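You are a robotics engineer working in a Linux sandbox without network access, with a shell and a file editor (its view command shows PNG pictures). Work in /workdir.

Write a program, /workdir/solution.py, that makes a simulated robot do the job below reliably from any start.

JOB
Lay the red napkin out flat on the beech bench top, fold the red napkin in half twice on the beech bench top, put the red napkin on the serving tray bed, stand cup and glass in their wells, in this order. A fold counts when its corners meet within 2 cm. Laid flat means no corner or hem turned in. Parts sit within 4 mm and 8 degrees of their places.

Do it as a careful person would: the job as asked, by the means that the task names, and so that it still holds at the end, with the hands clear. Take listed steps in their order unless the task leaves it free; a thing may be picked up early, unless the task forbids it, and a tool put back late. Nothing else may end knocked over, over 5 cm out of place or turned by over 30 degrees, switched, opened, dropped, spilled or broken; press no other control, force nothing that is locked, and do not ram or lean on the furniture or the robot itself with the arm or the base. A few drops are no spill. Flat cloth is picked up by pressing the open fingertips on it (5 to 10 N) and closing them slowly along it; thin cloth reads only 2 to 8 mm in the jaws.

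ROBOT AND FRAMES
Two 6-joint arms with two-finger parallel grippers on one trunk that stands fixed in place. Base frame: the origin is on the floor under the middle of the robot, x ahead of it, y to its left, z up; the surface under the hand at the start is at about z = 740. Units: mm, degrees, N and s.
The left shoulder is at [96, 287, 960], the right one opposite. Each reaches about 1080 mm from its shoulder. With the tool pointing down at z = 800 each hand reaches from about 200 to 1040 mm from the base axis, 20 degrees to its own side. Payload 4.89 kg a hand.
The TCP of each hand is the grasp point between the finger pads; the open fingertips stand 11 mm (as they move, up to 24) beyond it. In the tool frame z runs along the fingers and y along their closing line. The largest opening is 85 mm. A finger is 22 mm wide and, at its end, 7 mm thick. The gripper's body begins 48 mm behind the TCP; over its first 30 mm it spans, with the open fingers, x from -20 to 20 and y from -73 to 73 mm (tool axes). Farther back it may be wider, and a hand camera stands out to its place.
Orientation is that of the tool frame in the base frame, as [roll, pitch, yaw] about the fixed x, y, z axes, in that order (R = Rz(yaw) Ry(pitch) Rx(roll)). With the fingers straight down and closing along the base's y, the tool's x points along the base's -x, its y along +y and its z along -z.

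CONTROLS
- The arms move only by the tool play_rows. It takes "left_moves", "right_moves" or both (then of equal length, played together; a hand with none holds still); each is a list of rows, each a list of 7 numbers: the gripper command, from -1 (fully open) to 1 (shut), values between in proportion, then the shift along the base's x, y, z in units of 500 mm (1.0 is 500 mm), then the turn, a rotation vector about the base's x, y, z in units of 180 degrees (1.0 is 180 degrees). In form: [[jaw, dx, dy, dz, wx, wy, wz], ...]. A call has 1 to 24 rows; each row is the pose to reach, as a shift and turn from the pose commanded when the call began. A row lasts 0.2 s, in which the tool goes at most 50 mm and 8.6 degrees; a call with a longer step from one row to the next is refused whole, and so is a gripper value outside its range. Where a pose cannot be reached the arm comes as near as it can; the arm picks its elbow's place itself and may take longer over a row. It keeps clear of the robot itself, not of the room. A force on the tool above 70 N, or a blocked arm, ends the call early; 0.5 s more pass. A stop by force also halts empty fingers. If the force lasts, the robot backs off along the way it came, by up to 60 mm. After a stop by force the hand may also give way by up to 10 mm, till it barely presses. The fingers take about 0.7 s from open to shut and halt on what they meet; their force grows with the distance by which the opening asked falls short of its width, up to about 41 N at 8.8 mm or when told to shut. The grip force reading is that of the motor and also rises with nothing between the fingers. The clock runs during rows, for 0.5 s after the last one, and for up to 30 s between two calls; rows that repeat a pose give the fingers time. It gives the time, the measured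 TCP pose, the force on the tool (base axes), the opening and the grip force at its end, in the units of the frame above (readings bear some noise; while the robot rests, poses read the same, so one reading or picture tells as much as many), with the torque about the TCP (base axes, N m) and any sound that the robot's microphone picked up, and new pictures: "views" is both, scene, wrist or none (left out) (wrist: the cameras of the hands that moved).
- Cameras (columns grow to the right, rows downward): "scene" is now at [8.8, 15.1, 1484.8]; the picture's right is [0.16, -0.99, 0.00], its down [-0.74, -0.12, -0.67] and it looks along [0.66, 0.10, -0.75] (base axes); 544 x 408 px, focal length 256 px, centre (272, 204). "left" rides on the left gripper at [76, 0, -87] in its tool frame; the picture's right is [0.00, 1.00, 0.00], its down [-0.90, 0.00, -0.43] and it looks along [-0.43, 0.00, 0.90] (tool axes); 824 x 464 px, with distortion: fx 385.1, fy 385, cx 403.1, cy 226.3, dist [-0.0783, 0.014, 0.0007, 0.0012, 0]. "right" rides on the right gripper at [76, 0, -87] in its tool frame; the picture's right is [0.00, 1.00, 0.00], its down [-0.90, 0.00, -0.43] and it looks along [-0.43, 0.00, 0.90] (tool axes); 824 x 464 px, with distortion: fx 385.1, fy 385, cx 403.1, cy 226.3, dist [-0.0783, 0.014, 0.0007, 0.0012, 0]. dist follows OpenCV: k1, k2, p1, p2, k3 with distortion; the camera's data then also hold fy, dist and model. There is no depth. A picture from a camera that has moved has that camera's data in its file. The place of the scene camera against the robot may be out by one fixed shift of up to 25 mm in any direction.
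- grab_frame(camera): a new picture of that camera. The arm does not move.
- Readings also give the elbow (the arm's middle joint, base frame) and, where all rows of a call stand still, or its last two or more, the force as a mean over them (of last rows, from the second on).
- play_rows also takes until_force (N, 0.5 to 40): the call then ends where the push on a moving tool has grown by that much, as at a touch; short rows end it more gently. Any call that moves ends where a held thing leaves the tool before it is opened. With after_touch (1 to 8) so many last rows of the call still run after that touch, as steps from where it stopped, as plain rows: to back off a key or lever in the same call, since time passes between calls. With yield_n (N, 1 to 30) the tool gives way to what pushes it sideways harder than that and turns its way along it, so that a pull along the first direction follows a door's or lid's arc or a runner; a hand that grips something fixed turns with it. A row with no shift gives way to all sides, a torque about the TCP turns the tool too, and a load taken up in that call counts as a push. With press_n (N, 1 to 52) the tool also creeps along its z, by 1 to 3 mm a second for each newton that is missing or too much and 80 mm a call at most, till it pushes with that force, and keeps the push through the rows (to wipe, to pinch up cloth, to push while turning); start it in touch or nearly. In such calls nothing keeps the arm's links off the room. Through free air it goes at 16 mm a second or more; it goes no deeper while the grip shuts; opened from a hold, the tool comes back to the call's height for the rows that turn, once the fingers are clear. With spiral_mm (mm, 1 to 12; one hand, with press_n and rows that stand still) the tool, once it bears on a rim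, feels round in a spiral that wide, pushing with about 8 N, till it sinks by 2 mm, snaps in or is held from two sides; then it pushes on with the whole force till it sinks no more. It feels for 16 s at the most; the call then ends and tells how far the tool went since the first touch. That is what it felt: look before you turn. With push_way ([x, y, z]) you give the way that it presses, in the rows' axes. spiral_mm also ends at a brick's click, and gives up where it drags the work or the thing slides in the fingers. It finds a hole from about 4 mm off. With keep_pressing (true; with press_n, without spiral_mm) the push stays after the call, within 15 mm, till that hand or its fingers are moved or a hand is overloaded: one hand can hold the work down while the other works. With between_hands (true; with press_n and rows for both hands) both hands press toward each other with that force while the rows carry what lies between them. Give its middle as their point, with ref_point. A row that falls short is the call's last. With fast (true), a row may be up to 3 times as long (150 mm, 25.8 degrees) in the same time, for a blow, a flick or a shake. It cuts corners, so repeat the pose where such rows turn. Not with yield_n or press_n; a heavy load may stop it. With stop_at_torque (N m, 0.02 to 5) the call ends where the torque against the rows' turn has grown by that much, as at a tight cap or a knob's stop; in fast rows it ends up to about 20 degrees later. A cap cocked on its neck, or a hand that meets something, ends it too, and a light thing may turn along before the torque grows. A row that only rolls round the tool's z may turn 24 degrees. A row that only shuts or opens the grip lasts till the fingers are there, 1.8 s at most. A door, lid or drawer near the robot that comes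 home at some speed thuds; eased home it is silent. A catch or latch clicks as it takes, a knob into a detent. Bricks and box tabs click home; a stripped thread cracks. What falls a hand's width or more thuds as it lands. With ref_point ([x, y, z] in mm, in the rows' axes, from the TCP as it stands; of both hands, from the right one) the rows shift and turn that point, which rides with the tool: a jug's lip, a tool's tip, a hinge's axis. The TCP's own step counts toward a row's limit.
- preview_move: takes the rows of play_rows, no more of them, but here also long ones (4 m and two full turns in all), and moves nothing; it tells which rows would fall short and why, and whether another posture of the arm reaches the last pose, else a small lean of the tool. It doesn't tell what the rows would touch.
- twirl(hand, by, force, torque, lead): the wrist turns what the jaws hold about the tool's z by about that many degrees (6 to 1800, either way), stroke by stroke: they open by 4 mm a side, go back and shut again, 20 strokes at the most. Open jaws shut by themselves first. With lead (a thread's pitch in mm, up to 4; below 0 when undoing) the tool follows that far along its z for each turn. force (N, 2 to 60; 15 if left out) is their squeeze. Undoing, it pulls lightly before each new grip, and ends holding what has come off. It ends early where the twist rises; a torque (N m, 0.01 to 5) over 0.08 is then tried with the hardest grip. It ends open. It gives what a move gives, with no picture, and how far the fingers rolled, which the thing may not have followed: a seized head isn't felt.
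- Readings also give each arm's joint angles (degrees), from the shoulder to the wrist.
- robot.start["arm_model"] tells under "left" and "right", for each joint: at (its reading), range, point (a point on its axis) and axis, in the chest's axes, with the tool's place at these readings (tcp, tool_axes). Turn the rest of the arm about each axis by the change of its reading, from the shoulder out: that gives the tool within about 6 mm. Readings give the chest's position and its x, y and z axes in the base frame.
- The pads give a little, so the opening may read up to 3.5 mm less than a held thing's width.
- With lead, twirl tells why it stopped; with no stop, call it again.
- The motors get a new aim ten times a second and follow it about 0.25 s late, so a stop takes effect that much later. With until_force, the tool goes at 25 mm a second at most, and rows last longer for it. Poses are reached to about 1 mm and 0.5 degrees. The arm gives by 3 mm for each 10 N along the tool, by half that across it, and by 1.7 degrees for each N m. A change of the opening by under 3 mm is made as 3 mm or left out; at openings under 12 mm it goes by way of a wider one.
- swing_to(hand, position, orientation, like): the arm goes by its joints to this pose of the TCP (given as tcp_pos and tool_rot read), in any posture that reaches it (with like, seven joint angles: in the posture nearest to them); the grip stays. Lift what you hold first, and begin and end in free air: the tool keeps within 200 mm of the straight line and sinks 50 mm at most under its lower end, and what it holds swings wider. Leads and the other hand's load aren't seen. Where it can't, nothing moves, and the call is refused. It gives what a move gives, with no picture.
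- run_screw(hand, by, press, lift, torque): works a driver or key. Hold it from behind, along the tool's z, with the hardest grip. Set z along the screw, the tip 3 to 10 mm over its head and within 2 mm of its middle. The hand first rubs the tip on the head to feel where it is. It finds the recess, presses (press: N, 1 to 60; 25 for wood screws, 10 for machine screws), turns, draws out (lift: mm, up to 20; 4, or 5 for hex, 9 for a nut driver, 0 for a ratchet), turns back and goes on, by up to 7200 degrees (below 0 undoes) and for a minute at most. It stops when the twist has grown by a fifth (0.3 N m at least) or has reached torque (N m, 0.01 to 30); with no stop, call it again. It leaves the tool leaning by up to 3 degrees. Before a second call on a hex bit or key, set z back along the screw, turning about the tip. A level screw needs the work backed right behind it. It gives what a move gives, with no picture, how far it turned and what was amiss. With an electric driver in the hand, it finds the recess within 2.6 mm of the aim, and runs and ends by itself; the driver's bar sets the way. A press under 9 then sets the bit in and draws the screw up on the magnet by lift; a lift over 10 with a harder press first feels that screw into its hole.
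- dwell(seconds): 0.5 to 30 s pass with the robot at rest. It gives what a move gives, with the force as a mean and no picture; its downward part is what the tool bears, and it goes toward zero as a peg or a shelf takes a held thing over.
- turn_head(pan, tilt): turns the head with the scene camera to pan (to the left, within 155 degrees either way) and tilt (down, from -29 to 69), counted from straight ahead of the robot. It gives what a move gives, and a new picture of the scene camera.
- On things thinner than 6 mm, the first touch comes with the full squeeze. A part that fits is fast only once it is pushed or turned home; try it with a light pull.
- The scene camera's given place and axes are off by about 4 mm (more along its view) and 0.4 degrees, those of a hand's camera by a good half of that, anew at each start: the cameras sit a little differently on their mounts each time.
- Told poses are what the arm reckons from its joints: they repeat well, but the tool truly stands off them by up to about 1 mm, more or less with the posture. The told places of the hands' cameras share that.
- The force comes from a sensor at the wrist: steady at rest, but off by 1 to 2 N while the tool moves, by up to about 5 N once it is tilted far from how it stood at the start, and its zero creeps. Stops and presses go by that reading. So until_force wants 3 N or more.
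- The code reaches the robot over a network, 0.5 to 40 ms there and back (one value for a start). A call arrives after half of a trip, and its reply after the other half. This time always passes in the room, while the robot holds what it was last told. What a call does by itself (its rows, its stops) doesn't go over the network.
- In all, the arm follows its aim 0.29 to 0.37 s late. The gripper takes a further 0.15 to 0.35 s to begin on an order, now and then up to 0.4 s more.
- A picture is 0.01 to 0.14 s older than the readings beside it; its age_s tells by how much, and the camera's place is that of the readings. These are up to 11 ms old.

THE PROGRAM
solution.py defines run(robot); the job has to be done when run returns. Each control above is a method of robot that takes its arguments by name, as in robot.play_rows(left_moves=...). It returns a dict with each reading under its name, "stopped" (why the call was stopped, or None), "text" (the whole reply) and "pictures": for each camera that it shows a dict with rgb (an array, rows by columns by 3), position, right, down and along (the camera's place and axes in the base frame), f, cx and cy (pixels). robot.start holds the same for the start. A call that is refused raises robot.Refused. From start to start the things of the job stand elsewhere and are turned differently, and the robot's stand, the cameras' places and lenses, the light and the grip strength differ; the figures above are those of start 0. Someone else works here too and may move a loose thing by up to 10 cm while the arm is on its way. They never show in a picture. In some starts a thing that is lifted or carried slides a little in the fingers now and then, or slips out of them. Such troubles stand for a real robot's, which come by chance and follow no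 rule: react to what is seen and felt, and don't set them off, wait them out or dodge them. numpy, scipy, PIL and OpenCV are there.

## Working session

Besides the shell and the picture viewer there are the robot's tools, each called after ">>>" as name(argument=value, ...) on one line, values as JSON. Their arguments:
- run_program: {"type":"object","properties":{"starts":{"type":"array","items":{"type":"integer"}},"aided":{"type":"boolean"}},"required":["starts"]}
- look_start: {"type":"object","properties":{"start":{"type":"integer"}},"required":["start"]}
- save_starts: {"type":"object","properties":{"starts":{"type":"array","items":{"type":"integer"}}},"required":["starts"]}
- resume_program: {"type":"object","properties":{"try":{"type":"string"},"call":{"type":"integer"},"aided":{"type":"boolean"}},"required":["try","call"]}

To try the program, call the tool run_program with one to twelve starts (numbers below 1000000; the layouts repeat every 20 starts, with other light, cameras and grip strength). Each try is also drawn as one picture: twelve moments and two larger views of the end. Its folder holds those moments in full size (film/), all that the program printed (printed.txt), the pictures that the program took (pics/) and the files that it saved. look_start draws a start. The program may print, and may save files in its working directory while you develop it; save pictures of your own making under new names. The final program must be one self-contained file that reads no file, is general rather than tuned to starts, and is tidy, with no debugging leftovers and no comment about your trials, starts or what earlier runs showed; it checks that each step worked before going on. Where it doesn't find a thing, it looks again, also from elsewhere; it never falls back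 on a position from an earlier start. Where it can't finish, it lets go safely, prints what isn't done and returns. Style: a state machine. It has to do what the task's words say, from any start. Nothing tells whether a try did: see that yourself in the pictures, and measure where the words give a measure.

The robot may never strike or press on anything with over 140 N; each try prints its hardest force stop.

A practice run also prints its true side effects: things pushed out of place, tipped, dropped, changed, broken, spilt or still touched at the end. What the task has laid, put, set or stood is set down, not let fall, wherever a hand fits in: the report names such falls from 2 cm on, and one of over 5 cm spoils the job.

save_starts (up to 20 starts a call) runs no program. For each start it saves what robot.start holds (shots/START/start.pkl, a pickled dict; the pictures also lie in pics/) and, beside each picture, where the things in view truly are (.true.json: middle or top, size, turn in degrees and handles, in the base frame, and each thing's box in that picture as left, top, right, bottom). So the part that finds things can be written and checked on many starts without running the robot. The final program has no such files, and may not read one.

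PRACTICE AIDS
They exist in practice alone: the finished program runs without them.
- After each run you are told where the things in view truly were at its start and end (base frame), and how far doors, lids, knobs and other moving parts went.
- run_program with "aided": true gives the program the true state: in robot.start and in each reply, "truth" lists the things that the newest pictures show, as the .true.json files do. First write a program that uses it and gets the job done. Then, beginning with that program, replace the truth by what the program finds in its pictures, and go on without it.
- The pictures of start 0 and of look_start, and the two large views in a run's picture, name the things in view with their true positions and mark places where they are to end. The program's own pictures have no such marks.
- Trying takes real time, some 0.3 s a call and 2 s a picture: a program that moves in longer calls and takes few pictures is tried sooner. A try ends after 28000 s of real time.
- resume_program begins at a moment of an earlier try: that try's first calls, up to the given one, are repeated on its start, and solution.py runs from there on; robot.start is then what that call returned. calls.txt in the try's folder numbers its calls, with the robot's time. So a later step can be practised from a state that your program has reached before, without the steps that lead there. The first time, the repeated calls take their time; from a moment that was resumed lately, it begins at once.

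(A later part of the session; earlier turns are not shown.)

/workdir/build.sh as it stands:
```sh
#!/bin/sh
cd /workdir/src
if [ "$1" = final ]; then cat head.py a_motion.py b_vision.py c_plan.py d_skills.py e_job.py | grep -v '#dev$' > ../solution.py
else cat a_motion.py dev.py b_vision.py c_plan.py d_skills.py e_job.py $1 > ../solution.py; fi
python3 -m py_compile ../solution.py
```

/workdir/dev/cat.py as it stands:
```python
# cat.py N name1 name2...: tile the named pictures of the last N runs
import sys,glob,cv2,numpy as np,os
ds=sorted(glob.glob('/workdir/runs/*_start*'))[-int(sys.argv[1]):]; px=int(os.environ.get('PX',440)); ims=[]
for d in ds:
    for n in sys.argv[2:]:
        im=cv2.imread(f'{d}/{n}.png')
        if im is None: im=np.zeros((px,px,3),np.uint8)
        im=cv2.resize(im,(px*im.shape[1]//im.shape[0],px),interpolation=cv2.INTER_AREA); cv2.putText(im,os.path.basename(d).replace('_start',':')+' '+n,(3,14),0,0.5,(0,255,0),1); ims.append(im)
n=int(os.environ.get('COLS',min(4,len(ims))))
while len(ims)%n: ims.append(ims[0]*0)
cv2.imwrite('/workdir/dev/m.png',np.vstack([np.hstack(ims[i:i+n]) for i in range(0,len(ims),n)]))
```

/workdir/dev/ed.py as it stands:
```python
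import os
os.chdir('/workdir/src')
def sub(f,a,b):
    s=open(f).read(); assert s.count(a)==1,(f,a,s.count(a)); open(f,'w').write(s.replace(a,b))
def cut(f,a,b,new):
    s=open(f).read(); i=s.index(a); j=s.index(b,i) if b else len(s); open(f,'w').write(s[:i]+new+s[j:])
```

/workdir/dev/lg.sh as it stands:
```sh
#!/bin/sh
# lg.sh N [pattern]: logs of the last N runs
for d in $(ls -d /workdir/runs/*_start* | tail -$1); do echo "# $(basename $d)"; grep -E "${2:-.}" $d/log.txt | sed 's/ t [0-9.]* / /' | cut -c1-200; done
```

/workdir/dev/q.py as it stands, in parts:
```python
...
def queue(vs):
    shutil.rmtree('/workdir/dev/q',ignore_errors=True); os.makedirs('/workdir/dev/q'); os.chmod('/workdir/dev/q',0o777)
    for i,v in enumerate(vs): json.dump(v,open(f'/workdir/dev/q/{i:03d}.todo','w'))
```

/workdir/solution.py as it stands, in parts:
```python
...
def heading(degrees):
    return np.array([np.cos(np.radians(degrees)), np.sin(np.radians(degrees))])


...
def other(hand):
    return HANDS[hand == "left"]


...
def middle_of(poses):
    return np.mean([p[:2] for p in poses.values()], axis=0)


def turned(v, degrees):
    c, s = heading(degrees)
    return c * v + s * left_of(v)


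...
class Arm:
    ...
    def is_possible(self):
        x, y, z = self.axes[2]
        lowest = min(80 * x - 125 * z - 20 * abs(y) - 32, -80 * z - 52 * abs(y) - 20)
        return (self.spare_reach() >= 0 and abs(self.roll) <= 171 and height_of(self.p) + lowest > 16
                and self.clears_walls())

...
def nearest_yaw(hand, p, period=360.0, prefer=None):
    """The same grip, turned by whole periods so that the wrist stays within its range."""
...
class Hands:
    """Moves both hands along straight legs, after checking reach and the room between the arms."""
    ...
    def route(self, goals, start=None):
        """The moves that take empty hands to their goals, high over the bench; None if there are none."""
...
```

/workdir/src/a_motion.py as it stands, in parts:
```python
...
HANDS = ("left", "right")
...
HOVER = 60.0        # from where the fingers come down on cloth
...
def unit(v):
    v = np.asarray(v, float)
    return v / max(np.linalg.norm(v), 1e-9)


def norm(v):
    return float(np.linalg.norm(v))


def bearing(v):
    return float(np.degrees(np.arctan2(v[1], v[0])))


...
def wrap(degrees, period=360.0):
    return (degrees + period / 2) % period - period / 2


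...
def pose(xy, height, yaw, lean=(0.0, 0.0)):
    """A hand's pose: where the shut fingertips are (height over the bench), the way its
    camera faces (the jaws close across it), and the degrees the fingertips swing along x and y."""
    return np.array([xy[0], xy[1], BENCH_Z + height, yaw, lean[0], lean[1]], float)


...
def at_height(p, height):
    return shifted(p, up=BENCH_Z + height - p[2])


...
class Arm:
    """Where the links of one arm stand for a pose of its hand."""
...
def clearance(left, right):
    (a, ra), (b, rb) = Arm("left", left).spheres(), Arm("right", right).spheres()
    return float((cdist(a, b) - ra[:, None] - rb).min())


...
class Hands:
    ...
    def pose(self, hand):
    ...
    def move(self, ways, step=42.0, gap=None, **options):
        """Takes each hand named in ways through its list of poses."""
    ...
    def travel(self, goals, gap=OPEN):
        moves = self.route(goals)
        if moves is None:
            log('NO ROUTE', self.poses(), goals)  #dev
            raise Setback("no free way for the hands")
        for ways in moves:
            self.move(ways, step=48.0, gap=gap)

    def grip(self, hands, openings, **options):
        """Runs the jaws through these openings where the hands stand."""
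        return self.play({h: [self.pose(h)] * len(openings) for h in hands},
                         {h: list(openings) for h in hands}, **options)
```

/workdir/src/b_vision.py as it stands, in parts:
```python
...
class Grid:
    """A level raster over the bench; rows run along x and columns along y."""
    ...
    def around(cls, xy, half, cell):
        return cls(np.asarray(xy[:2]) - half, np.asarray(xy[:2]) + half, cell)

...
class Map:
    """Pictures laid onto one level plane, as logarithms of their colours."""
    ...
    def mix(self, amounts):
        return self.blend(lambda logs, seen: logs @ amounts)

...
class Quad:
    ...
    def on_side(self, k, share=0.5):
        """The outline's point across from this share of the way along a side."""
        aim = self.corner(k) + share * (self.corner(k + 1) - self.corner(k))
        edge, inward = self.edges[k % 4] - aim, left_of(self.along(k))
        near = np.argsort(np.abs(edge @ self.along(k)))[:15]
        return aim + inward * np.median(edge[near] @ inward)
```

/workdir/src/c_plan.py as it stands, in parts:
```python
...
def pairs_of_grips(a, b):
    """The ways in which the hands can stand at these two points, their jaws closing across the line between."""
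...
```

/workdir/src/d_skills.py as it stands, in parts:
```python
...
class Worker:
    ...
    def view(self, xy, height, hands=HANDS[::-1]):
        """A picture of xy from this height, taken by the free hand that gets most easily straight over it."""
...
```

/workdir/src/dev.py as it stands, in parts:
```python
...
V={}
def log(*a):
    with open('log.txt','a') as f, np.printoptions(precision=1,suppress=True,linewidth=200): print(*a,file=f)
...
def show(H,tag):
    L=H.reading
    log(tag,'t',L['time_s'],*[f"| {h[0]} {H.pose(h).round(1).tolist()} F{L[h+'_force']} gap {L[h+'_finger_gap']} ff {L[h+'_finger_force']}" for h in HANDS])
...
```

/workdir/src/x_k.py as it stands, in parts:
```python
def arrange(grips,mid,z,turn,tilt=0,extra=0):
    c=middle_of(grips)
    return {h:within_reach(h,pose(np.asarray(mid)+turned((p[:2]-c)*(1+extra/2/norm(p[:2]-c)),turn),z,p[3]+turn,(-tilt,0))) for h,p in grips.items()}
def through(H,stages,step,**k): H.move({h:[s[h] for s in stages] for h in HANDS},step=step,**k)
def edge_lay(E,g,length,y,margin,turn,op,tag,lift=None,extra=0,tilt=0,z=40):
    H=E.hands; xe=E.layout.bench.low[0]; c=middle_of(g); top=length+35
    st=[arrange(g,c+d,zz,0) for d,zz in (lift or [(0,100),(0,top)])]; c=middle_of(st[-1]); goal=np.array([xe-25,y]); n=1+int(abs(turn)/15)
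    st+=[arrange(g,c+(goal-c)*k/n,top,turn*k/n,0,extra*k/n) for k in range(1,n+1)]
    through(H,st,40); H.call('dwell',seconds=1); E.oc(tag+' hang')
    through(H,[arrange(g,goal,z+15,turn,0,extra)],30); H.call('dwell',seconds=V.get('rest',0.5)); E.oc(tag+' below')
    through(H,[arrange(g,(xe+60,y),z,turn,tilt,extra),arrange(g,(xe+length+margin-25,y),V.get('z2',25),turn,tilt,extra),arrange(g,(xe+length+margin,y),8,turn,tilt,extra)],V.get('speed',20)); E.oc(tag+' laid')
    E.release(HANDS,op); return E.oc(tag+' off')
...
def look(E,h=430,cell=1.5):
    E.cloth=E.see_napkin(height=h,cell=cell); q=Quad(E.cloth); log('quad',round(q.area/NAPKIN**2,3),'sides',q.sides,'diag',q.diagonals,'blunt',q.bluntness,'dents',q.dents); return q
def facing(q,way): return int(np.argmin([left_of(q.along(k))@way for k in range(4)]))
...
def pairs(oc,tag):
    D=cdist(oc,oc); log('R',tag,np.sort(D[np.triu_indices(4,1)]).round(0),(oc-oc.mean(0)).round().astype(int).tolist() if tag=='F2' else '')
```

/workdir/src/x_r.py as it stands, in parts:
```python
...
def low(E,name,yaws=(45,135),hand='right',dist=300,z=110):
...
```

View /workdir/dev/m.png

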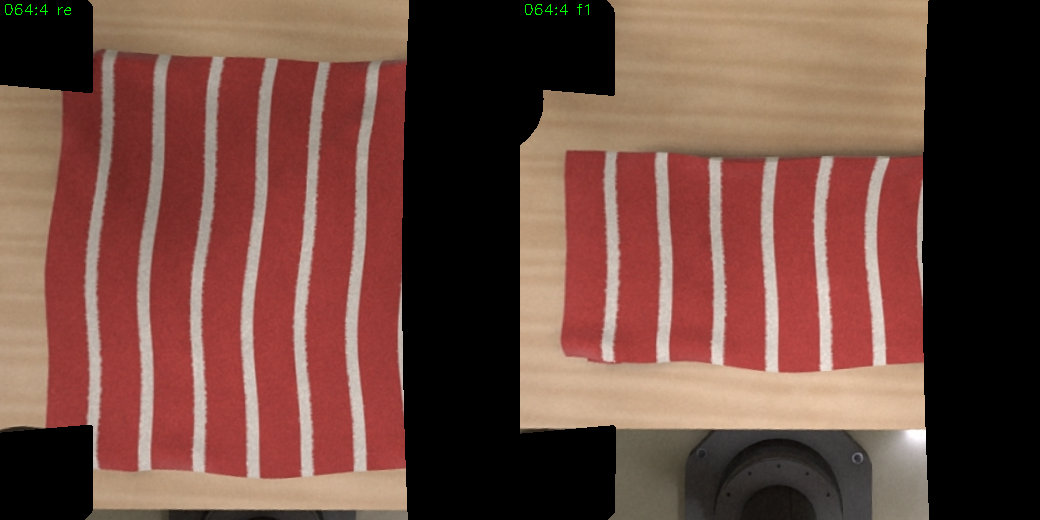

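```bash
cd /workdir; tail -8 runs/064_start4/calls.txt; cat >> src/x_k.py <<'E'
def fold2(E,y=0):
    H=E.hands; q=look(E,380,1.0); k=facing(q,np.array([1,0])); a,b=q.on_side(k),q.on_side(k+2); u=unit(b-a)
    pa,pb=a+V.get('ins',18)*u,b-V.get('inh',40)*u
    g=min((g for g in pairs_of_grips(pa,pb) if norm(g['left'][:2]-pa)<1 and all(abs(p[3]+90-Arm(h,pose((E.layout.bench.low[0],y),0,0)).azimuth)<160 for h,p in g.items())),key=lambda g:-clearance(*g.values()))
    log('grips',g,clearance(*g.values()))
    op=V.get('op2',76); H.travel({h:at_height(p,HOVER) for h,p in g.items()},gap=op)
    H.move({h:[at_height(p,5)] for h,p in g.items()},step=25.0)
    H.grip(HANDS,[op]*5+list(np.arange(op-V.get('cs',15),11,-V.get('cs',15)))+[V.get('ask',0)]*5,press_n=V.get('f2',10)); show(H,'pinched'); H.holding={h:'napkin' for h in HANDS}; E.oc('pinched')
    oc=edge_lay(E,g,175,y,V.get('m2',50),wrap(90-bearing(a-b)),30,'F2',extra=V.get('x2',0),tilt=V.get('t2',20))
    pairs(oc,'F2'); return oc
def wide_shot(E,name,half=150,px=440):
    g=Grid.around(E.napkin_xy,half,2*half/px); m=Map([E.view(E.napkin_xy,330)],g,4.)
    im=np.dstack([np.exp(m.mix(np.float32(v)))-6 for v in np.eye(3)[::-1]]).clip(0,255).astype(np.uint8); cv2.imwrite(name+'.png',im[::-1,::-1])
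E
cat > src/x_k2.py <<'E'
def experiment(E,H):
    E.oc('start'); fold2(E); wide_shot(E,'f2')
E
./build.sh "x_r.py x_h.py x_k.py x_k2.py"; cd dev; python3 -c "from q import queue; queue([{},{'t2':0},{'op2':64,'inh':30}])"
```

```text
152 313.4 s play_rows
153 313.4 s grab_frame
154 315.7 s play_rows
155 315.7 s grab_frame
156 317.0 s play_rows
157 317.0 s grab_frame
158 318.9 s play_rows
159 318.9 s grab_frame
```

>>> resume_program(try="064_start4", call=159, aided=true)

```text
start 4: the program crashed; ended at 323 s after 5 calls; force stops 0; side effects: none; picture: runs/065_start4/film.png
truly, at the start (base frame, mm): red napkin middle [834.0, -132.0, 747.0], its own corners [[769.0, -12.0, 741.0], [893.0, -176.0, 755.0], [840.0, -86.0, 752.0], [960.0, -114.0, 749.0]], 36% lying open; beech bench top top [830.0, 300.0, 740.0], turned 90.0 degrees; serving tray bed top [685.0, 521.0, 746.0], turned 163.0 degrees; serving tray middle [673.0, 481.0, 747.0], turned 163.0 degrees; orange demitasse cup middle [550.0, -47.0, 767.0], turned 2.0 degrees; small water glass middle [626.0, -195.0, 778.0], turned 71.0 degrees; almond cookie box middle [535.0, -370.0, 759.0], turned -3.0 degrees; shipping label middle [775.0, -425.0, 815.0], turned -90.0 degrees; sugar cube box middle [658.0, -420.0, 755.0], turned -87.0 degrees
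truly, at the end (base frame, mm): red napkin middle [573.0, -3.0, 742.0], its own corners [[496.0, -190.0, 744.0], [488.0, 161.0, 741.0], [491.0, 179.0, 741.0], [494.0, -179.0, 749.0]], 52% lying open; beech bench top top [830.0, 300.0, 740.0], turned 90.0 degrees; serving tray middle [673.0, 481.0, 747.0], turned 163.0 degrees; orange demitasse cup middle [493.0, 743.0, 767.0], turned 60.0 degrees; almond cookie box middle [535.0, -370.0, 759.0], turned -3.0 degrees; sugar cube box middle [658.0, -420.0, 755.0], turned -87.0 degrees; shipping label middle [775.0, -425.0, 815.0], turned -90.0 degrees; ground coffee pack middle [535.0, -465.0, 760.0], turned 2.0 degrees
Traceback (most recent call last):
  File "solution.py", line 1689, in run
    try: experiment(E,E.hands)
         ~~~~~~~~~~^^^^^^^^^^^
  File "solution.py", line 1797, in experiment
    E.oc('start'); fold2(E); wide_shot(E,'f2')
                   ~~~~~^^^
  File "solution.py", line 1786, in fold2
    g=min((g for g in pairs_of_grips(pa,pb) if norm(g['left'][:2]-pa)<1 and all(abs(p[3]+90-Arm(h,pose((E.layout.bench.low[0],y),0,0)).azimuth)<160 for h,p in g.items())),key=lambda g:-clearance(*g.values()))
ValueError: min() iterable argument is empty
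```

>>> resume_program(try="064_start4", call=159, aided=true)

```text
start 4: the program crashed; ended at 323 s after 5 calls; force stops 0; side effects: none; picture: runs/066_start4/film.png
truly, at the start (base frame, mm): red napkin middle [834.0, -132.0, 747.0], its own corners [[769.0, -12.0, 741.0], [893.0, -176.0, 755.0], [840.0, -86.0, 752.0], [960.0, -114.0, 749.0]], 36% lying open; beech bench top top [830.0, 300.0, 740.0], turned 90.0 degrees; serving tray bed top [685.0, 521.0, 746.0], turned 163.0 degrees; serving tray middle [673.0, 481.0, 747.0], turned 163.0 degrees; orange demitasse cup middle [550.0, -47.0, 767.0], turned 2.0 degrees; small water glass middle [626.0, -195.0, 778.0], turned 71.0 degrees; almond cookie box middle [535.0, -370.0, 759.0], turned -3.0 degrees; shipping label middle [775.0, -425.0, 815.0], turned -90.0 degrees; sugar cube box middle [658.0, -420.0, 755.0], turned -87.0 degrees
truly, at the end (base frame, mm): red napkin middle [573.0, -3.0, 742.0], its own corners [[496.0, -190.0, 744.0], [488.0, 161.0, 741.0], [491.0, 179.0, 741.0], [494.0, -179.0, 749.0]], 52% lying open; beech bench top top [830.0, 300.0, 740.0], turned 90.0 degrees; serving tray middle [673.0, 481.0, 747.0], turned 163.0 degrees; orange demitasse cup middle [493.0, 743.0, 767.0], turned 60.0 degrees; almond cookie box middle [535.0, -370.0, 759.0], turned -3.0 degrees; sugar cube box middle [658.0, -420.0, 755.0], turned -87.0 degrees; shipping label middle [775.0, -425.0, 815.0], turned -90.0 degrees; ground coffee pack middle [535.0, -465.0, 760.0], turned 2.0 degrees
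Traceback (most recent call last):
  File "solution.py", line 1689, in run
    try: experiment(E,E.hands)
         ~~~~~~~~~~^^^^^^^^^^^
  File "solution.py", line 1797, in experiment
    E.oc('start'); fold2(E); wide_shot(E,'f2')
                   ~~~~~^^^
  File "solution.py", line 1786, in fold2
    g=min((g for g in pairs_of_grips(pa,pb) if norm(g['left'][:2]-pa)<1 and all(abs(p[3]+90-Arm(h,pose((E.layout.bench.low[0],y),0,0)).azimuth)<160 for h,p in g.items())),key=lambda g:-clearance(*g.values()))
ValueError: min() iterable argument is empty
```

>>> resume_program(try="064_start4", call=159, aided=true)

```text
start 4: the program crashed; ended at 323 s after 5 calls; force stops 0; side effects: none; picture: runs/067_start4/film.png
truly, at the start (base frame, mm): red napkin middle [834.0, -132.0, 747.0], its own corners [[769.0, -12.0, 741.0], [893.0, -176.0, 755.0], [840.0, -86.0, 752.0], [960.0, -114.0, 749.0]], 36% lying open; beech bench top top [830.0, 300.0, 740.0], turned 90.0 degrees; serving tray bed top [685.0, 521.0, 746.0], turned 163.0 degrees; serving tray middle [673.0, 481.0, 747.0], turned 163.0 degrees; orange demitasse cup middle [550.0, -47.0, 767.0], turned 2.0 degrees; small water glass middle [626.0, -195.0, 778.0], turned 71.0 degrees; almond cookie box middle [535.0, -370.0, 759.0], turned -3.0 degrees; shipping label middle [775.0, -425.0, 815.0], turned -90.0 degrees; sugar cube box middle [658.0, -420.0, 755.0], turned -87.0 degrees
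truly, at the end (base frame, mm): red napkin middle [573.0, -3.0, 742.0], its own corners [[496.0, -190.0, 744.0], [488.0, 161.0, 741.0], [491.0, 179.0, 741.0], [494.0, -179.0, 749.0]], 52% lying open; beech bench top top [830.0, 300.0, 740.0], turned 90.0 degrees; serving tray middle [673.0, 481.0, 747.0], turned 163.0 degrees; orange demitasse cup middle [493.0, 743.0, 767.0], turned 60.0 degrees; almond cookie box middle [535.0, -370.0, 759.0], turned -3.0 degrees; sugar cube box middle [658.0, -420.0, 755.0], turned -87.0 degrees; shipping label middle [775.0, -425.0, 815.0], turned -90.0 degrees; ground coffee pack middle [535.0, -465.0, 760.0], turned 2.0 degrees
Traceback (most recent call last):
  File "solution.py", line 1689, in run
    try: experiment(E,E.hands)
         ~~~~~~~~~~^^^^^^^^^^^
  File "solution.py", line 1797, in experiment
    E.oc('start'); fold2(E); wide_shot(E,'f2')
                   ~~~~~^^^
  File "solution.py", line 1786, in fold2
    g=min((g for g in pairs_of_grips(pa,pb) if norm(g['left'][:2]-pa)<1 and all(abs(p[3]+90-Arm(h,pose((E.layout.bench.low[0],y),0,0)).azimuth)<160 for h,p in g.items())),key=lambda g:-clearance(*g.values()))
ValueError: min() iterable argument is empty
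```

```bash
cd /workdir; dev/lg.sh 3; python3 dev/cat.py 3 f2
```

```text
# 065_start4
variant {}
Q start [[496, -190, 4], [488, 161, 1], [491, 179, 1], [494, -179, 9]] sides 351 18 358 12 diag 369 340 top 15.0 open 0.52
quad 0.522 sides [372.3 169.1 361.5 174.9] diag [403.1 407.2] blunt [ 5.3  3.7 10.2  2.2] dents [-1.2  5.1  6.2  4.2]
# 066_start4
variant {'t2': 0}
Q start [[496, -190, 4], [488, 161, 1], [491, 179, 1], [494, -179, 9]] sides 351 18 358 12 diag 369 340 top 15.0 open 0.52
quad 0.522 sides [372.9 169.9 360.8 175.1] diag [404.  406.7] blunt [ 5.8  3.7 11.5  1.8] dents [-1.1  5.7  6.5  3.5]
# 067_start4
variant {'op2': 64, 'inh': 30}
Q start [[496, -190, 4], [488, 161, 1], [491, 179, 1], [494, -179, 9]] sides 351 18 358 12 diag 369 340 top 15.0 open 0.52
quad 0.522 sides [373.7 169.9 362.4 175.3] diag [404.6 408.3] blunt [ 5.6  3.8 11.5  3. ] dents [-1.9  5.9  6.6  4.5]
[ WARN:0@0.015] global loadsave.cpp:275 findDecoder imread_('/workdir/runs/065_start4/f2.png'): can't open/read file: check file path/integrity
[ WARN:0@0.016] global loadsave.cpp:275 findDecoder imread_('/workdir/runs/066_start4/f2.png'): can't open/read file: check file path/integrity
[ WARN:0@0.016] global loadsave.cpp:275 findDecoder imread_('/workdir/runs/067_start4/f2.png'): can't open/read file: check file path/integrity
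```

View /workdir/dev/m.png

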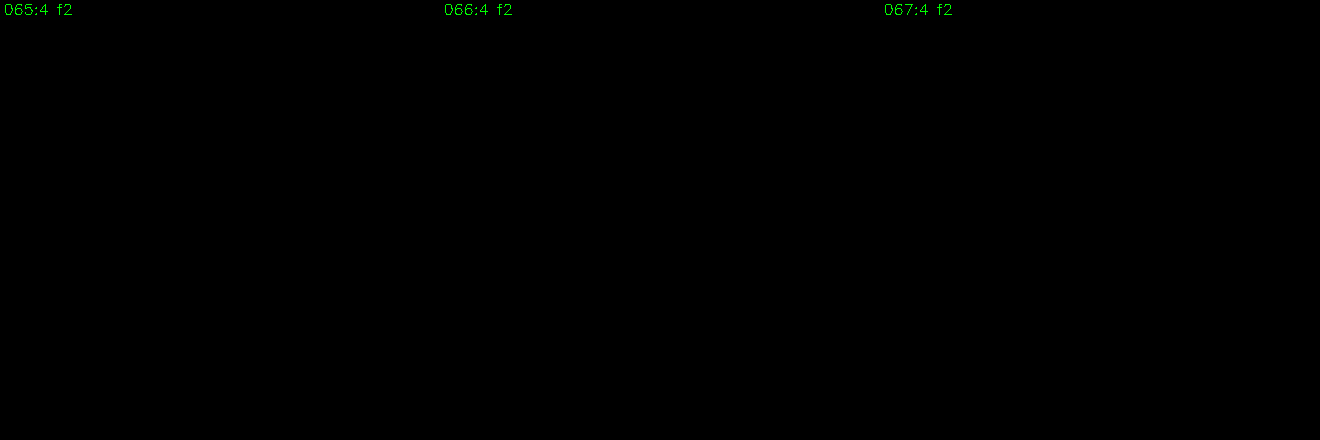

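```bash
cd /workdir; cat > dev/t8.py <<'E'
import sys; sys.path.insert(0,'/workdir')
from solution import *
Arm.walls=np.array([1225,895.])
for cx,cy in ((575,0),(450,0),(450,-150),(650,-200),(575,-130)):
  print('centre',cx,cy)
  for ang in (0,15,30,45,-15,-30):
    out=[]
    for lean in (0,8,16,24):
      best=-999
      for far in HANDS:
        u=heading(ang); c=np.array([cx,cy],float)
        for t1,t2 in itertools.product((0,180),repeat=2):
          g={far:nearest_yaw(far,pose(c+58*u,0,ang+t1,-lean*u)),other(far):nearest_yaw(other(far),pose(c-58*u,0,ang+t2,lean*u))}
          if all(Arm(h,p).is_possible() for h,p in g.items()):
            cl=clearance(**g)
            if cl>best: best,arg=cl,(far[0],t1,t2)
      out.append((lean,round(best),arg))
    print('  ',ang,out)
E
python3 dev/t8.py
```

```text
centre 575 0
   0 [(0, -38, ('l', 0, 0)), (8, 5, ('l', 180, 0)), (16, 73, ('l', 180, 0)), (24, 113, ('l', 180, 0))]
   15 [(0, -14, ('l', 180, 0)), (8, 31, ('l', 180, 0)), (16, 91, ('l', 180, 0)), (24, 113, ('l', 180, 0))]
   30 [(0, 6, ('l', 180, 0)), (8, 60, ('l', 180, 0)), (16, 91, ('l', 180, 0)), (24, 113, ('l', 180, 0))]
   45 [(0, 19, ('l', 180, 0)), (8, 60, ('l', 180, 0)), (16, 91, ('l', 180, 0)), (24, 113, ('l', 180, 0))]
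   -15 [(0, -14, ('r', 180, 0)), (8, 31, ('r', 180, 0)), (16, 91, ('r', 180, 0)), (24, 113, ('r', 180, 0))]
   -30 [(0, 6, ('r', 180, 0)), (8, 60, ('r', 180, 0)), (16, 91, ('r', 180, 0)), (24, 113, ('r', 180, 0))]
centre 450 0
   0 [(0, -29, ('l', 180, 0)), (8, 14, ('l', 180, 0)), (16, 79, ('l', 180, 0)), (24, 113, ('l', 180, 0))]
   15 [(0, -7, ('l', 180, 0)), (8, 41, ('l', 180, 0)), (16, 91, ('l', 180, 0)), (24, 113, ('l', 180, 0))]
   30 [(0, 13, ('l', 180, 0)), (8, 60, ('l', 180, 0)), (16, 91, ('l', 180, 0)), (24, 113, ('l', 180, 0))]
   45 [(0, 23, ('l', 180, 0)), (8, 60, ('l', 180, 0)), (16, 91, ('l', 180, 0)), (24, 113, ('l', 180, 0))]
   -15 [(0, -7, ('r', 180, 0)), (8, 41, ('r', 180, 0)), (16, 91, ('r', 180, 0)), (24, 113, ('l', 180, 0))]
   -30 [(0, 13, ('r', 180, 0)), (8, 60, ('r', 180, 0)), (16, 91, ('r', 180, 0)), (24, 113, ('r', 180, 0))]
centre 450 -150
   0 [(0, -12, ('l', 180, 0)), (8, 35, ('l', 180, 0)), (16, 91, ('l', 180, 0)), (24, 113, ('l', 180, 0))]
   15 [(0, 9, ('l', 180, 0)), (8, 60, ('l', 180, 0)), (16, 91, ('l', 180, 0)), (24, 113, ('l', 180, 0))]
   30 [(0, 21, ('l', 180, 0)), (8, 60, ('l', 180, 0)), (16, 91, ('l', 180, 0)), (24, 32, ('r', 0, 0))]
   45 [(0, 28, ('l', 180, 0)), (8, 60, ('l', 180, 0)), (16, 91, ('l', 180, 0)), (24, -24, ('r', 0, 0))]
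   -15 [(0, -31, ('r', 180, 0)), (8, 12, ('r', 180, 0)), (16, 77, ('r', 180, 0)), (24, 113, ('l', 180, 0))]
   -30 [(0, -9, ('r', 180, 0)), (8, 37, ('r', 180, 0)), (16, 91, ('r', 180, 0)), (24, 113, ('r', 180, 0))]
centre 650 -200
   0 [(0, -21, ('l', 180, 0)), (8, -17, ('r', 0, 0)), (16, 36, ('r', 0, 0)), (24, 72, ('r', 0, 0))]
   15 [(0, 0, ('l', 180, 0)), (8, 53, ('l', 180, 0)), (16, 36, ('r', 0, 0)), (24, 72, ('r', 0, 0))]
   30 [(0, 17, ('l', 180, 0)), (8, 60, ('l', 180, 0)), (16, 91, ('l', 180, 0)), (24, 113, ('l', 180, 0))]
   45 [(0, 27, ('l', 180, 0)), (8, 60, ('l', 180, 0)), (16, 91, ('l', 180, 0)), (24, 113, ('l', 180, 0))]
   -15 [(0, -45, ('r', 0, 0)), (8, -1, ('r', 0, 0)), (16, 69, ('r', 180, 0)), (24, 113, ('r', 180, 0))]
   -30 [(0, -21, ('r', 180, 0)), (8, 23, ('r', 180, 0)), (16, 85, ('r', 180, 0)), (24, 113, ('r', 180, 0))]
centre 575 -130
   0 [(0, -23, ('l', 180, 0)), (8, 22, ('l', 180, 0)), (16, 85, ('l', 180, 0)), (24, 113, ('l', 180, 0))]
   15 [(0, -1, ('l', 180, 0)), (8, 50, ('l', 180, 0)), (16, 91, ('l', 180, 0)), (24, 113, ('l', 180, 0))]
   30 [(0, 16, ('l', 180, 0)), (8, 60, ('l', 180, 0)), (16, 91, ('l', 180, 0)), (24, 113, ('l', 180, 0))]
   45 [(0, 26, ('l', 180, 0)), (8, 60, ('l', 180, 0)), (16, 91, ('l', 180, 0)), (24, 113, ('l', 180, 0))]
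   -15 [(0, -33, ('r', 180, 0)), (8, 11, ('r', 180, 0)), (16, 77, ('r', 180, 0)), (24, 113, ('r', 180, 0))]
   -30 [(0, -10, ('r', 180, 0)), (8, 37, ('r', 180, 0)), (16, 91, ('r', 180, 0)), (24, 113, ('r', 180, 0))]
```

```bash
cd /workdir; python3 - <<'E'
import sys; sys.path.insert(0,'dev')
from ed import *
s=open('src/x_k.py').read()
s=s.replace("def arrange(grips,mid,z,turn,tilt=0,extra=0):","def arrange(grips,mid,z,turn,tilt=0,extra=0,keep=0):").replace("p[3]+turn,(-tilt,0)))","p[3]+turn,keep*turned(p[4:],turn)+(-tilt,0)))")
s=s.replace("arrange(g,c+d,zz,0) for","arrange(g,c+d,zz,0,keep=1) for").replace("turn*k/n,0,extra*k/n)","turn*k/n,0,extra*k/n,min(1,2-2*k/n))")
a=s.index("    g=min((g for g in pairs_of_grips(pa,pb)"); b=s.index("    log('grips'")
s=s[:a]+"    le=V.get('lean',12); g={'left':nearest_yaw('left',pose(pa,0,bearing(u),le*u),prefer=-170),'right':nearest_yaw('right',pose(pb,0,bearing(-u),-le*u))}\n"+s[b:]
s=s.replace("H.move({h:[at_height(p,5)] for h,p in g.items()},step=25.0)\n    H.grip(HANDS,[op]","H.move({h:[at_height(p,7)] for h,p in g.items()},step=25.0)\n    H.grip(HANDS,[op]")
open('src/x_k.py','w').write(s)
E
./build.sh "x_r.py x_h.py x_k.py x_k2.py"; cat > dev/t9.py <<'E'
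import sys; sys.path.insert(0,'/workdir')
from solution import *
Arm.walls=np.array([1225,895.])
pa,pb,u=np.array([647,0.]),np.array([530,0.]),np.array([-1.,0]); le=12
g={'left':nearest_yaw('left',pose(pa,0,bearing(u),le*u),prefer=-170),'right':nearest_yaw('right',pose(pb,0,bearing(-u),-le*u))}
print(g,[Arm(h,p).roll for h,p in g.items()])
c=middle_of(g); goal=np.array([410,0]); n=7
for k in range(n+1):
    s=arrange(g,c+(goal-c)*k/n,210,90*k/n,0,0,min(1,2-2*k/n)); print(round(clearance(**s)),[Arm(h,p).is_possible() for h,p in s.items()],[round(Arm(h,p).roll) for h,p in s.items()])
print(Hands.route(Hands,{h:at_height(p,60) for h,p in g.items()},Hands.REST) if 0 else '')
E
python3 dev/t9.py
```

```text
{'left': array([ 647.,    0.,  740., -180.,  -12.,    0.]), 'right': array([530.,   0., 740.,   0.,  12.,  -0.])} [np.float64(-157.32907914006327), np.float64(-31.673360366619036)]Traceback (most recent call last):
  File "<stdin>", line 3, in <module>
FileNotFoundError: [Errno 2] No such file or directory: 'src/x_k.py'
Traceback (most recent call last):
  File "/workdir/dev/t9.py", line 9, in <module>
    s=arrange(g,c+(goal-c)*k/n,210,90*k/n,0,0,min(1,2-2*k/n)); print(round(clearance(**s)),[Arm(h,p).is_possible() for h,p in s.items()],[round(Arm(h,p).roll) for h,p in s.items()])
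TypeError: arrange() takes from 4 to 6 positional arguments but 7 were given
```

```bash
cd /workdir; python3 - <<'E'
f='/workdir/src/x_k.py'
s=open(f).read()
s=s.replace("def arrange(grips,mid,z,turn,tilt=0,extra=0):","def arrange(grips,mid,z,turn,tilt=0,extra=0,keep=0):").replace("p[3]+turn,(-tilt,0)))","p[3]+turn,keep*turned(p[4:],turn)+(-tilt,0)))")
s=s.replace("arrange(g,c+d,zz,0) for","arrange(g,c+d,zz,0,keep=1) for").replace("turn*k/n,0,extra*k/n)","turn*k/n,0,extra*k/n,min(1,2-2*k/n))")
a=s.index("    g=min((g for g in pairs_of_grips(pa,pb)"); b=s.index("    log('grips'")
s=s[:a]+"    le=V.get('lean',12); g={'left':nearest_yaw('left',pose(pa,0,bearing(u),le*u),prefer=-170),'right':nearest_yaw('right',pose(pb,0,bearing(-u),-le*u))}\n"+s[b:]
s=s.replace("H.move({h:[at_height(p,5)] for h,p in g.items()},step=25.0)\n    H.grip(HANDS,[op]","H.move({h:[at_height(p,7)] for h,p in g.items()},step=25.0)\n    H.grip(HANDS,[op]")
open(f,'w').write(s)
E
./build.sh "x_r.py x_h.py x_k.py x_k2.py"; python3 dev/t9.py; cd dev; python3 -c "from q import queue; queue([{},{'t2':0},{'op2':64,'inh':30}])"
```

```text
{'left': array([ 647.,    0.,  740., -180.,  -12.,    0.]), 'right': array([530.,   0., 740.,   0.,  12.,  -0.])} [np.float64(-157.32907914006327), np.float64(-31.673360366619036)]
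39 [True, True] [-157, -32]
59 [True, True] [-146, -18]
77 [True, True] [-134, -4]
77 [True, True] [-121, 10]
70 [True, True] [-107, 24]
56 [True, True] [-92, 37]
43 [True, True] [-76, 49]
29 [True, True] [-60, 60]
```

>>> resume_program(try="064_start4", call=159, aided=true)

```text
start 4: the program ran to its end; ended at 360 s after 22 calls; force stops 0; side effects: none; picture: runs/068_start4/film.png
truly, at the start (base frame, mm): red napkin middle [834.0, -132.0, 747.0], its own corners [[769.0, -12.0, 741.0], [893.0, -176.0, 755.0], [840.0, -86.0, 752.0], [960.0, -114.0, 749.0]], 36% lying open; beech bench top top [830.0, 300.0, 740.0], turned 90.0 degrees; serving tray bed top [685.0, 521.0, 746.0], turned 163.0 degrees; serving tray middle [673.0, 481.0, 747.0], turned 163.0 degrees; orange demitasse cup middle [550.0, -47.0, 767.0], turned 2.0 degrees; small water glass middle [626.0, -195.0, 778.0], turned 71.0 degrees; almond cookie box middle [535.0, -370.0, 759.0], turned -3.0 degrees; shipping label middle [775.0, -425.0, 815.0], turned -90.0 degrees; sugar cube box middle [658.0, -420.0, 755.0], turned -87.0 degrees
truly, at the end (base frame, mm): red napkin middle [600.0, -16.0, 744.0], its own corners [[508.0, -93.0, 741.0], [524.0, -100.0, 741.0], [519.0, -104.0, 743.0], [522.0, -97.0, 741.0]], 26% lying open; beech bench top top [830.0, 300.0, 740.0], turned 90.0 degrees; serving tray bed top [685.0, 521.0, 746.0], turned 163.0 degrees; serving tray middle [673.0, 481.0, 747.0], turned 163.0 degrees; orange demitasse cup middle [493.0, 743.0, 767.0], turned 60.0 degrees; small water glass middle [499.0, 572.0, 778.0], turned 121.0 degrees
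```

```bash
cd /workdir; dev/lg.sh 1
```

```text
# 068_start4
variant {}
Q start [[496, -190, 4], [488, 161, 1], [491, 179, 1], [494, -179, 9]] sides 351 18 358 12 diag 369 340 top 15.0 open 0.52
quad 0.522 sides [373.1 170.  361.1 175.1] diag [404.1 407.1] blunt [ 5.8  3.7 11.6  1.9] dents [-1.1  5.7  6.6  3.6]
grips {'left': array([ 641.3,   -2.8,  740. , -179.4,  -12. ,   -0.1]), 'right': array([518.4,  -4.1, 740. ,   0.6,  12. ,   0.1])} 45.550799285383476
pinched | l [639.3, -3.3, 743.9, -179.6, -11.7, -0.5] F[-2.5, -0.5, 11.0] gap 6.3 ff 4.9 | r [523.0, -3.4, 744.3, 0.6, 12.5, 0.1] F[3.6, -0.3, 9.1] gap 3.3 ff 10.0
Q pinched [[499, -156, 4], [495, 126, 1], [493, 136, 1], [497, -141, 8]] sides 282 10 277 16 diag 292 267 top 32.0 open 0.41
Q F2 hang [[411, -90, 43], [415, -95, 67], [407, -102, 61], [415, -91, 60]] sides 25 12 14 17 diag 22 8 top 239.0 open 0.07
Q F2 below [[413, -91, -106], [417, -96, -82], [409, -103, -87], [416, -90, -89]] sides 25 12 15 17 diag 23 9 top 90.0 open 0.07
Q F2 laid [[504, -89, 1], [520, -96, 1], [515, -101, 4], [518, -93, 1]] sides 17 8 9 15 diag 17 4 top 44.0 open 0.24
Q F2 off [[508, -93, 1], [524, -100, 1], [519, -104, 3], [522, -97, 1]] sides 17 7 8 15 diag 16 4 top 26.0 open 0.26
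R F2 [ 4.  6.  8. 15. 16. 17.] [[-10, 6], [6, -2], [1, -6], [4, 2]]
```

>>> resume_program(try="064_start4", call=159, aided=true)

```text
start 4: the program ran to its end; ended at 359 s after 22 calls; force stops 0; side effects: none; picture: runs/069_start4/film.png
truly, at the start (base frame, mm): red napkin middle [834.0, -132.0, 747.0], its own corners [[769.0, -12.0, 741.0], [893.0, -176.0, 755.0], [840.0, -86.0, 752.0], [960.0, -114.0, 749.0]], 36% lying open; beech bench top top [830.0, 300.0, 740.0], turned 90.0 degrees; serving tray bed top [685.0, 521.0, 746.0], turned 163.0 degrees; serving tray middle [673.0, 481.0, 747.0], turned 163.0 degrees; orange demitasse cup middle [550.0, -47.0, 767.0], turned 2.0 degrees; small water glass middle [626.0, -195.0, 778.0], turned 71.0 degrees; almond cookie box middle [535.0, -370.0, 759.0], turned -3.0 degrees; shipping label middle [775.0, -425.0, 815.0], turned -90.0 degrees; sugar cube box middle [658.0, -420.0, 755.0], turned -87.0 degrees
truly, at the end (base frame, mm): red napkin middle [606.0, -3.0, 744.0], its own corners [[509.0, -68.0, 742.0], [534.0, -95.0, 741.0], [516.0, -94.0, 741.0], [526.0, -71.0, 741.0]], 28% lying open; beech bench top top [830.0, 300.0, 740.0], turned 90.0 degrees; serving tray bed top [685.0, 521.0, 746.0], turned 163.0 degrees; serving tray middle [673.0, 481.0, 747.0], turned 163.0 degrees; orange demitasse cup middle [493.0, 743.0, 767.0], turned 60.0 degrees; small water glass middle [499.0, 572.0, 778.0], turned 121.0 degrees
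```

>>> resume_program(try="064_start4", call=159, aided=true)

```text
start 4: the program ran to its end; ended at 359 s after 22 calls; force stops 0; side effects: none; picture: runs/070_start4/film.png
truly, at the start (base frame, mm): red napkin middle [834.0, -132.0, 747.0], its own corners [[769.0, -12.0, 741.0], [893.0, -176.0, 755.0], [840.0, -86.0, 752.0], [960.0, -114.0, 749.0]], 36% lying open; beech bench top top [830.0, 300.0, 740.0], turned 90.0 degrees; serving tray bed top [685.0, 521.0, 746.0], turned 163.0 degrees; serving tray middle [673.0, 481.0, 747.0], turned 163.0 degrees; orange demitasse cup middle [550.0, -47.0, 767.0], turned 2.0 degrees; small water glass middle [626.0, -195.0, 778.0], turned 71.0 degrees; almond cookie box middle [535.0, -370.0, 759.0], turned -3.0 degrees; shipping label middle [775.0, -425.0, 815.0], turned -90.0 degrees; sugar cube box middle [658.0, -420.0, 755.0], turned -87.0 degrees
truly, at the end (base frame, mm): red napkin middle [593.0, 3.0, 744.0], its own corners [[471.0, -40.0, 744.0], [527.0, -88.0, 742.0], [510.0, -88.0, 741.0], [516.0, -80.0, 743.0]], 28% lying open; beech bench top top [830.0, 300.0, 740.0], turned 90.0 degrees; serving tray bed top [685.0, 521.0, 746.0], turned 163.0 degrees; serving tray middle [673.0, 481.0, 747.0], turned 163.0 degrees; orange demitasse cup middle [493.0, 743.0, 767.0], turned 60.0 degrees; small water glass middle [499.0, 572.0, 778.0], turned 121.0 degrees
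```

```bash
cd /workdir; dev/lg.sh 2 'variant|pinched|F2|SETB'; python3 dev/cat.py 3 f2
```

```text
# 069_start4
variant {'t2': 0}
pinched | l [640.2, -3.6, 743.7, -179.3, -11.8, -0.4] F[0.6, -0.4, 8.9] gap 6.3 ff 2.7 | r [522.5, -3.1, 743.9, 0.6, 11.9, 0.3] F[2.9, -0.2, 9.7] gap 4.4 ff 2.5
Q pinched [[498, -156, 4], [485, 120, 1], [487, 138, 1], [499, -143, 6]] sides 276 18 281 13 diag 294 263 top 35.0 open 0.41
Q F2 hang [[417, -63, 41], [431, -82, 78], [419, -83, 61], [421, -59, 56]] sides 44 21 25 16 diag 28 33 top 234.0 open 0.07
Q F2 below [[417, -64, -109], [431, -83, -71], [419, -85, -89], [421, -60, -94]] sides 45 22 26 16 diag 29 34 top 84.0 open 0.07
Q F2 laid [[508, -68, 2], [532, -95, 1], [515, -93, 1], [525, -71, 1]] sides 36 17 24 17 diag 26 25 top 38.0 open 0.24
Q F2 off [[509, -68, 2], [534, -95, 1], [516, -94, 1], [526, -71, 1]] sides 37 18 25 17 diag 27 25 top 29.0 open 0.28
R F2 [17. 18. 25. 25. 27. 37.] [[-12, 14], [13, -13], [-5, -12], [5, 11]]
# 070_start4
variant {'op2': 64, 'inh': 30}
pinched | l [640.5, -2.4, 743.5, -179.1, -11.8, 0.1] F[0.1, 1.5, 10.3] gap 3.7 ff 8.4 | r [511.5, -2.5, 744.9, 0.6, 12.1, 0.5] F[1.6, 2.1, 10.4] gap 4.1 ff 14.0
Q pinched [[511, -171, 3], [492, 127, 1], [494, 146, 1], [501, -152, 4]] sides 299 19 298 21 diag 317 279 top 30.0 open 0.43
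Q F2 hang [[417, -34, 11], [420, -82, 72], [409, -80, 53], [419, -73, 56]] sides 78 22 13 60 diag 63 18 top 225.0 open 0.07
Q F2 below [[414, -36, -139], [421, -84, -77], [412, -83, -96], [421, -75, -93]] sides 79 21 12 61 diag 64 18 top 74.0 open 0.07
Q F2 laid [[471, -40, 4], [527, -88, 2], [510, -88, 1], [516, -80, 3]] sides 74 17 10 60 diag 62 14 top 27.0 open 0.27
Q F2 off [[471, -40, 4], [527, -88, 2], [510, -88, 1], [516, -80, 3]] sides 74 17 10 60 diag 62 14 top 26.0 open 0.28
R F2 [10. 14. 17. 60. 62. 74.] [[-35, 34], [21, -14], [4, -14], [10, -6]]
```

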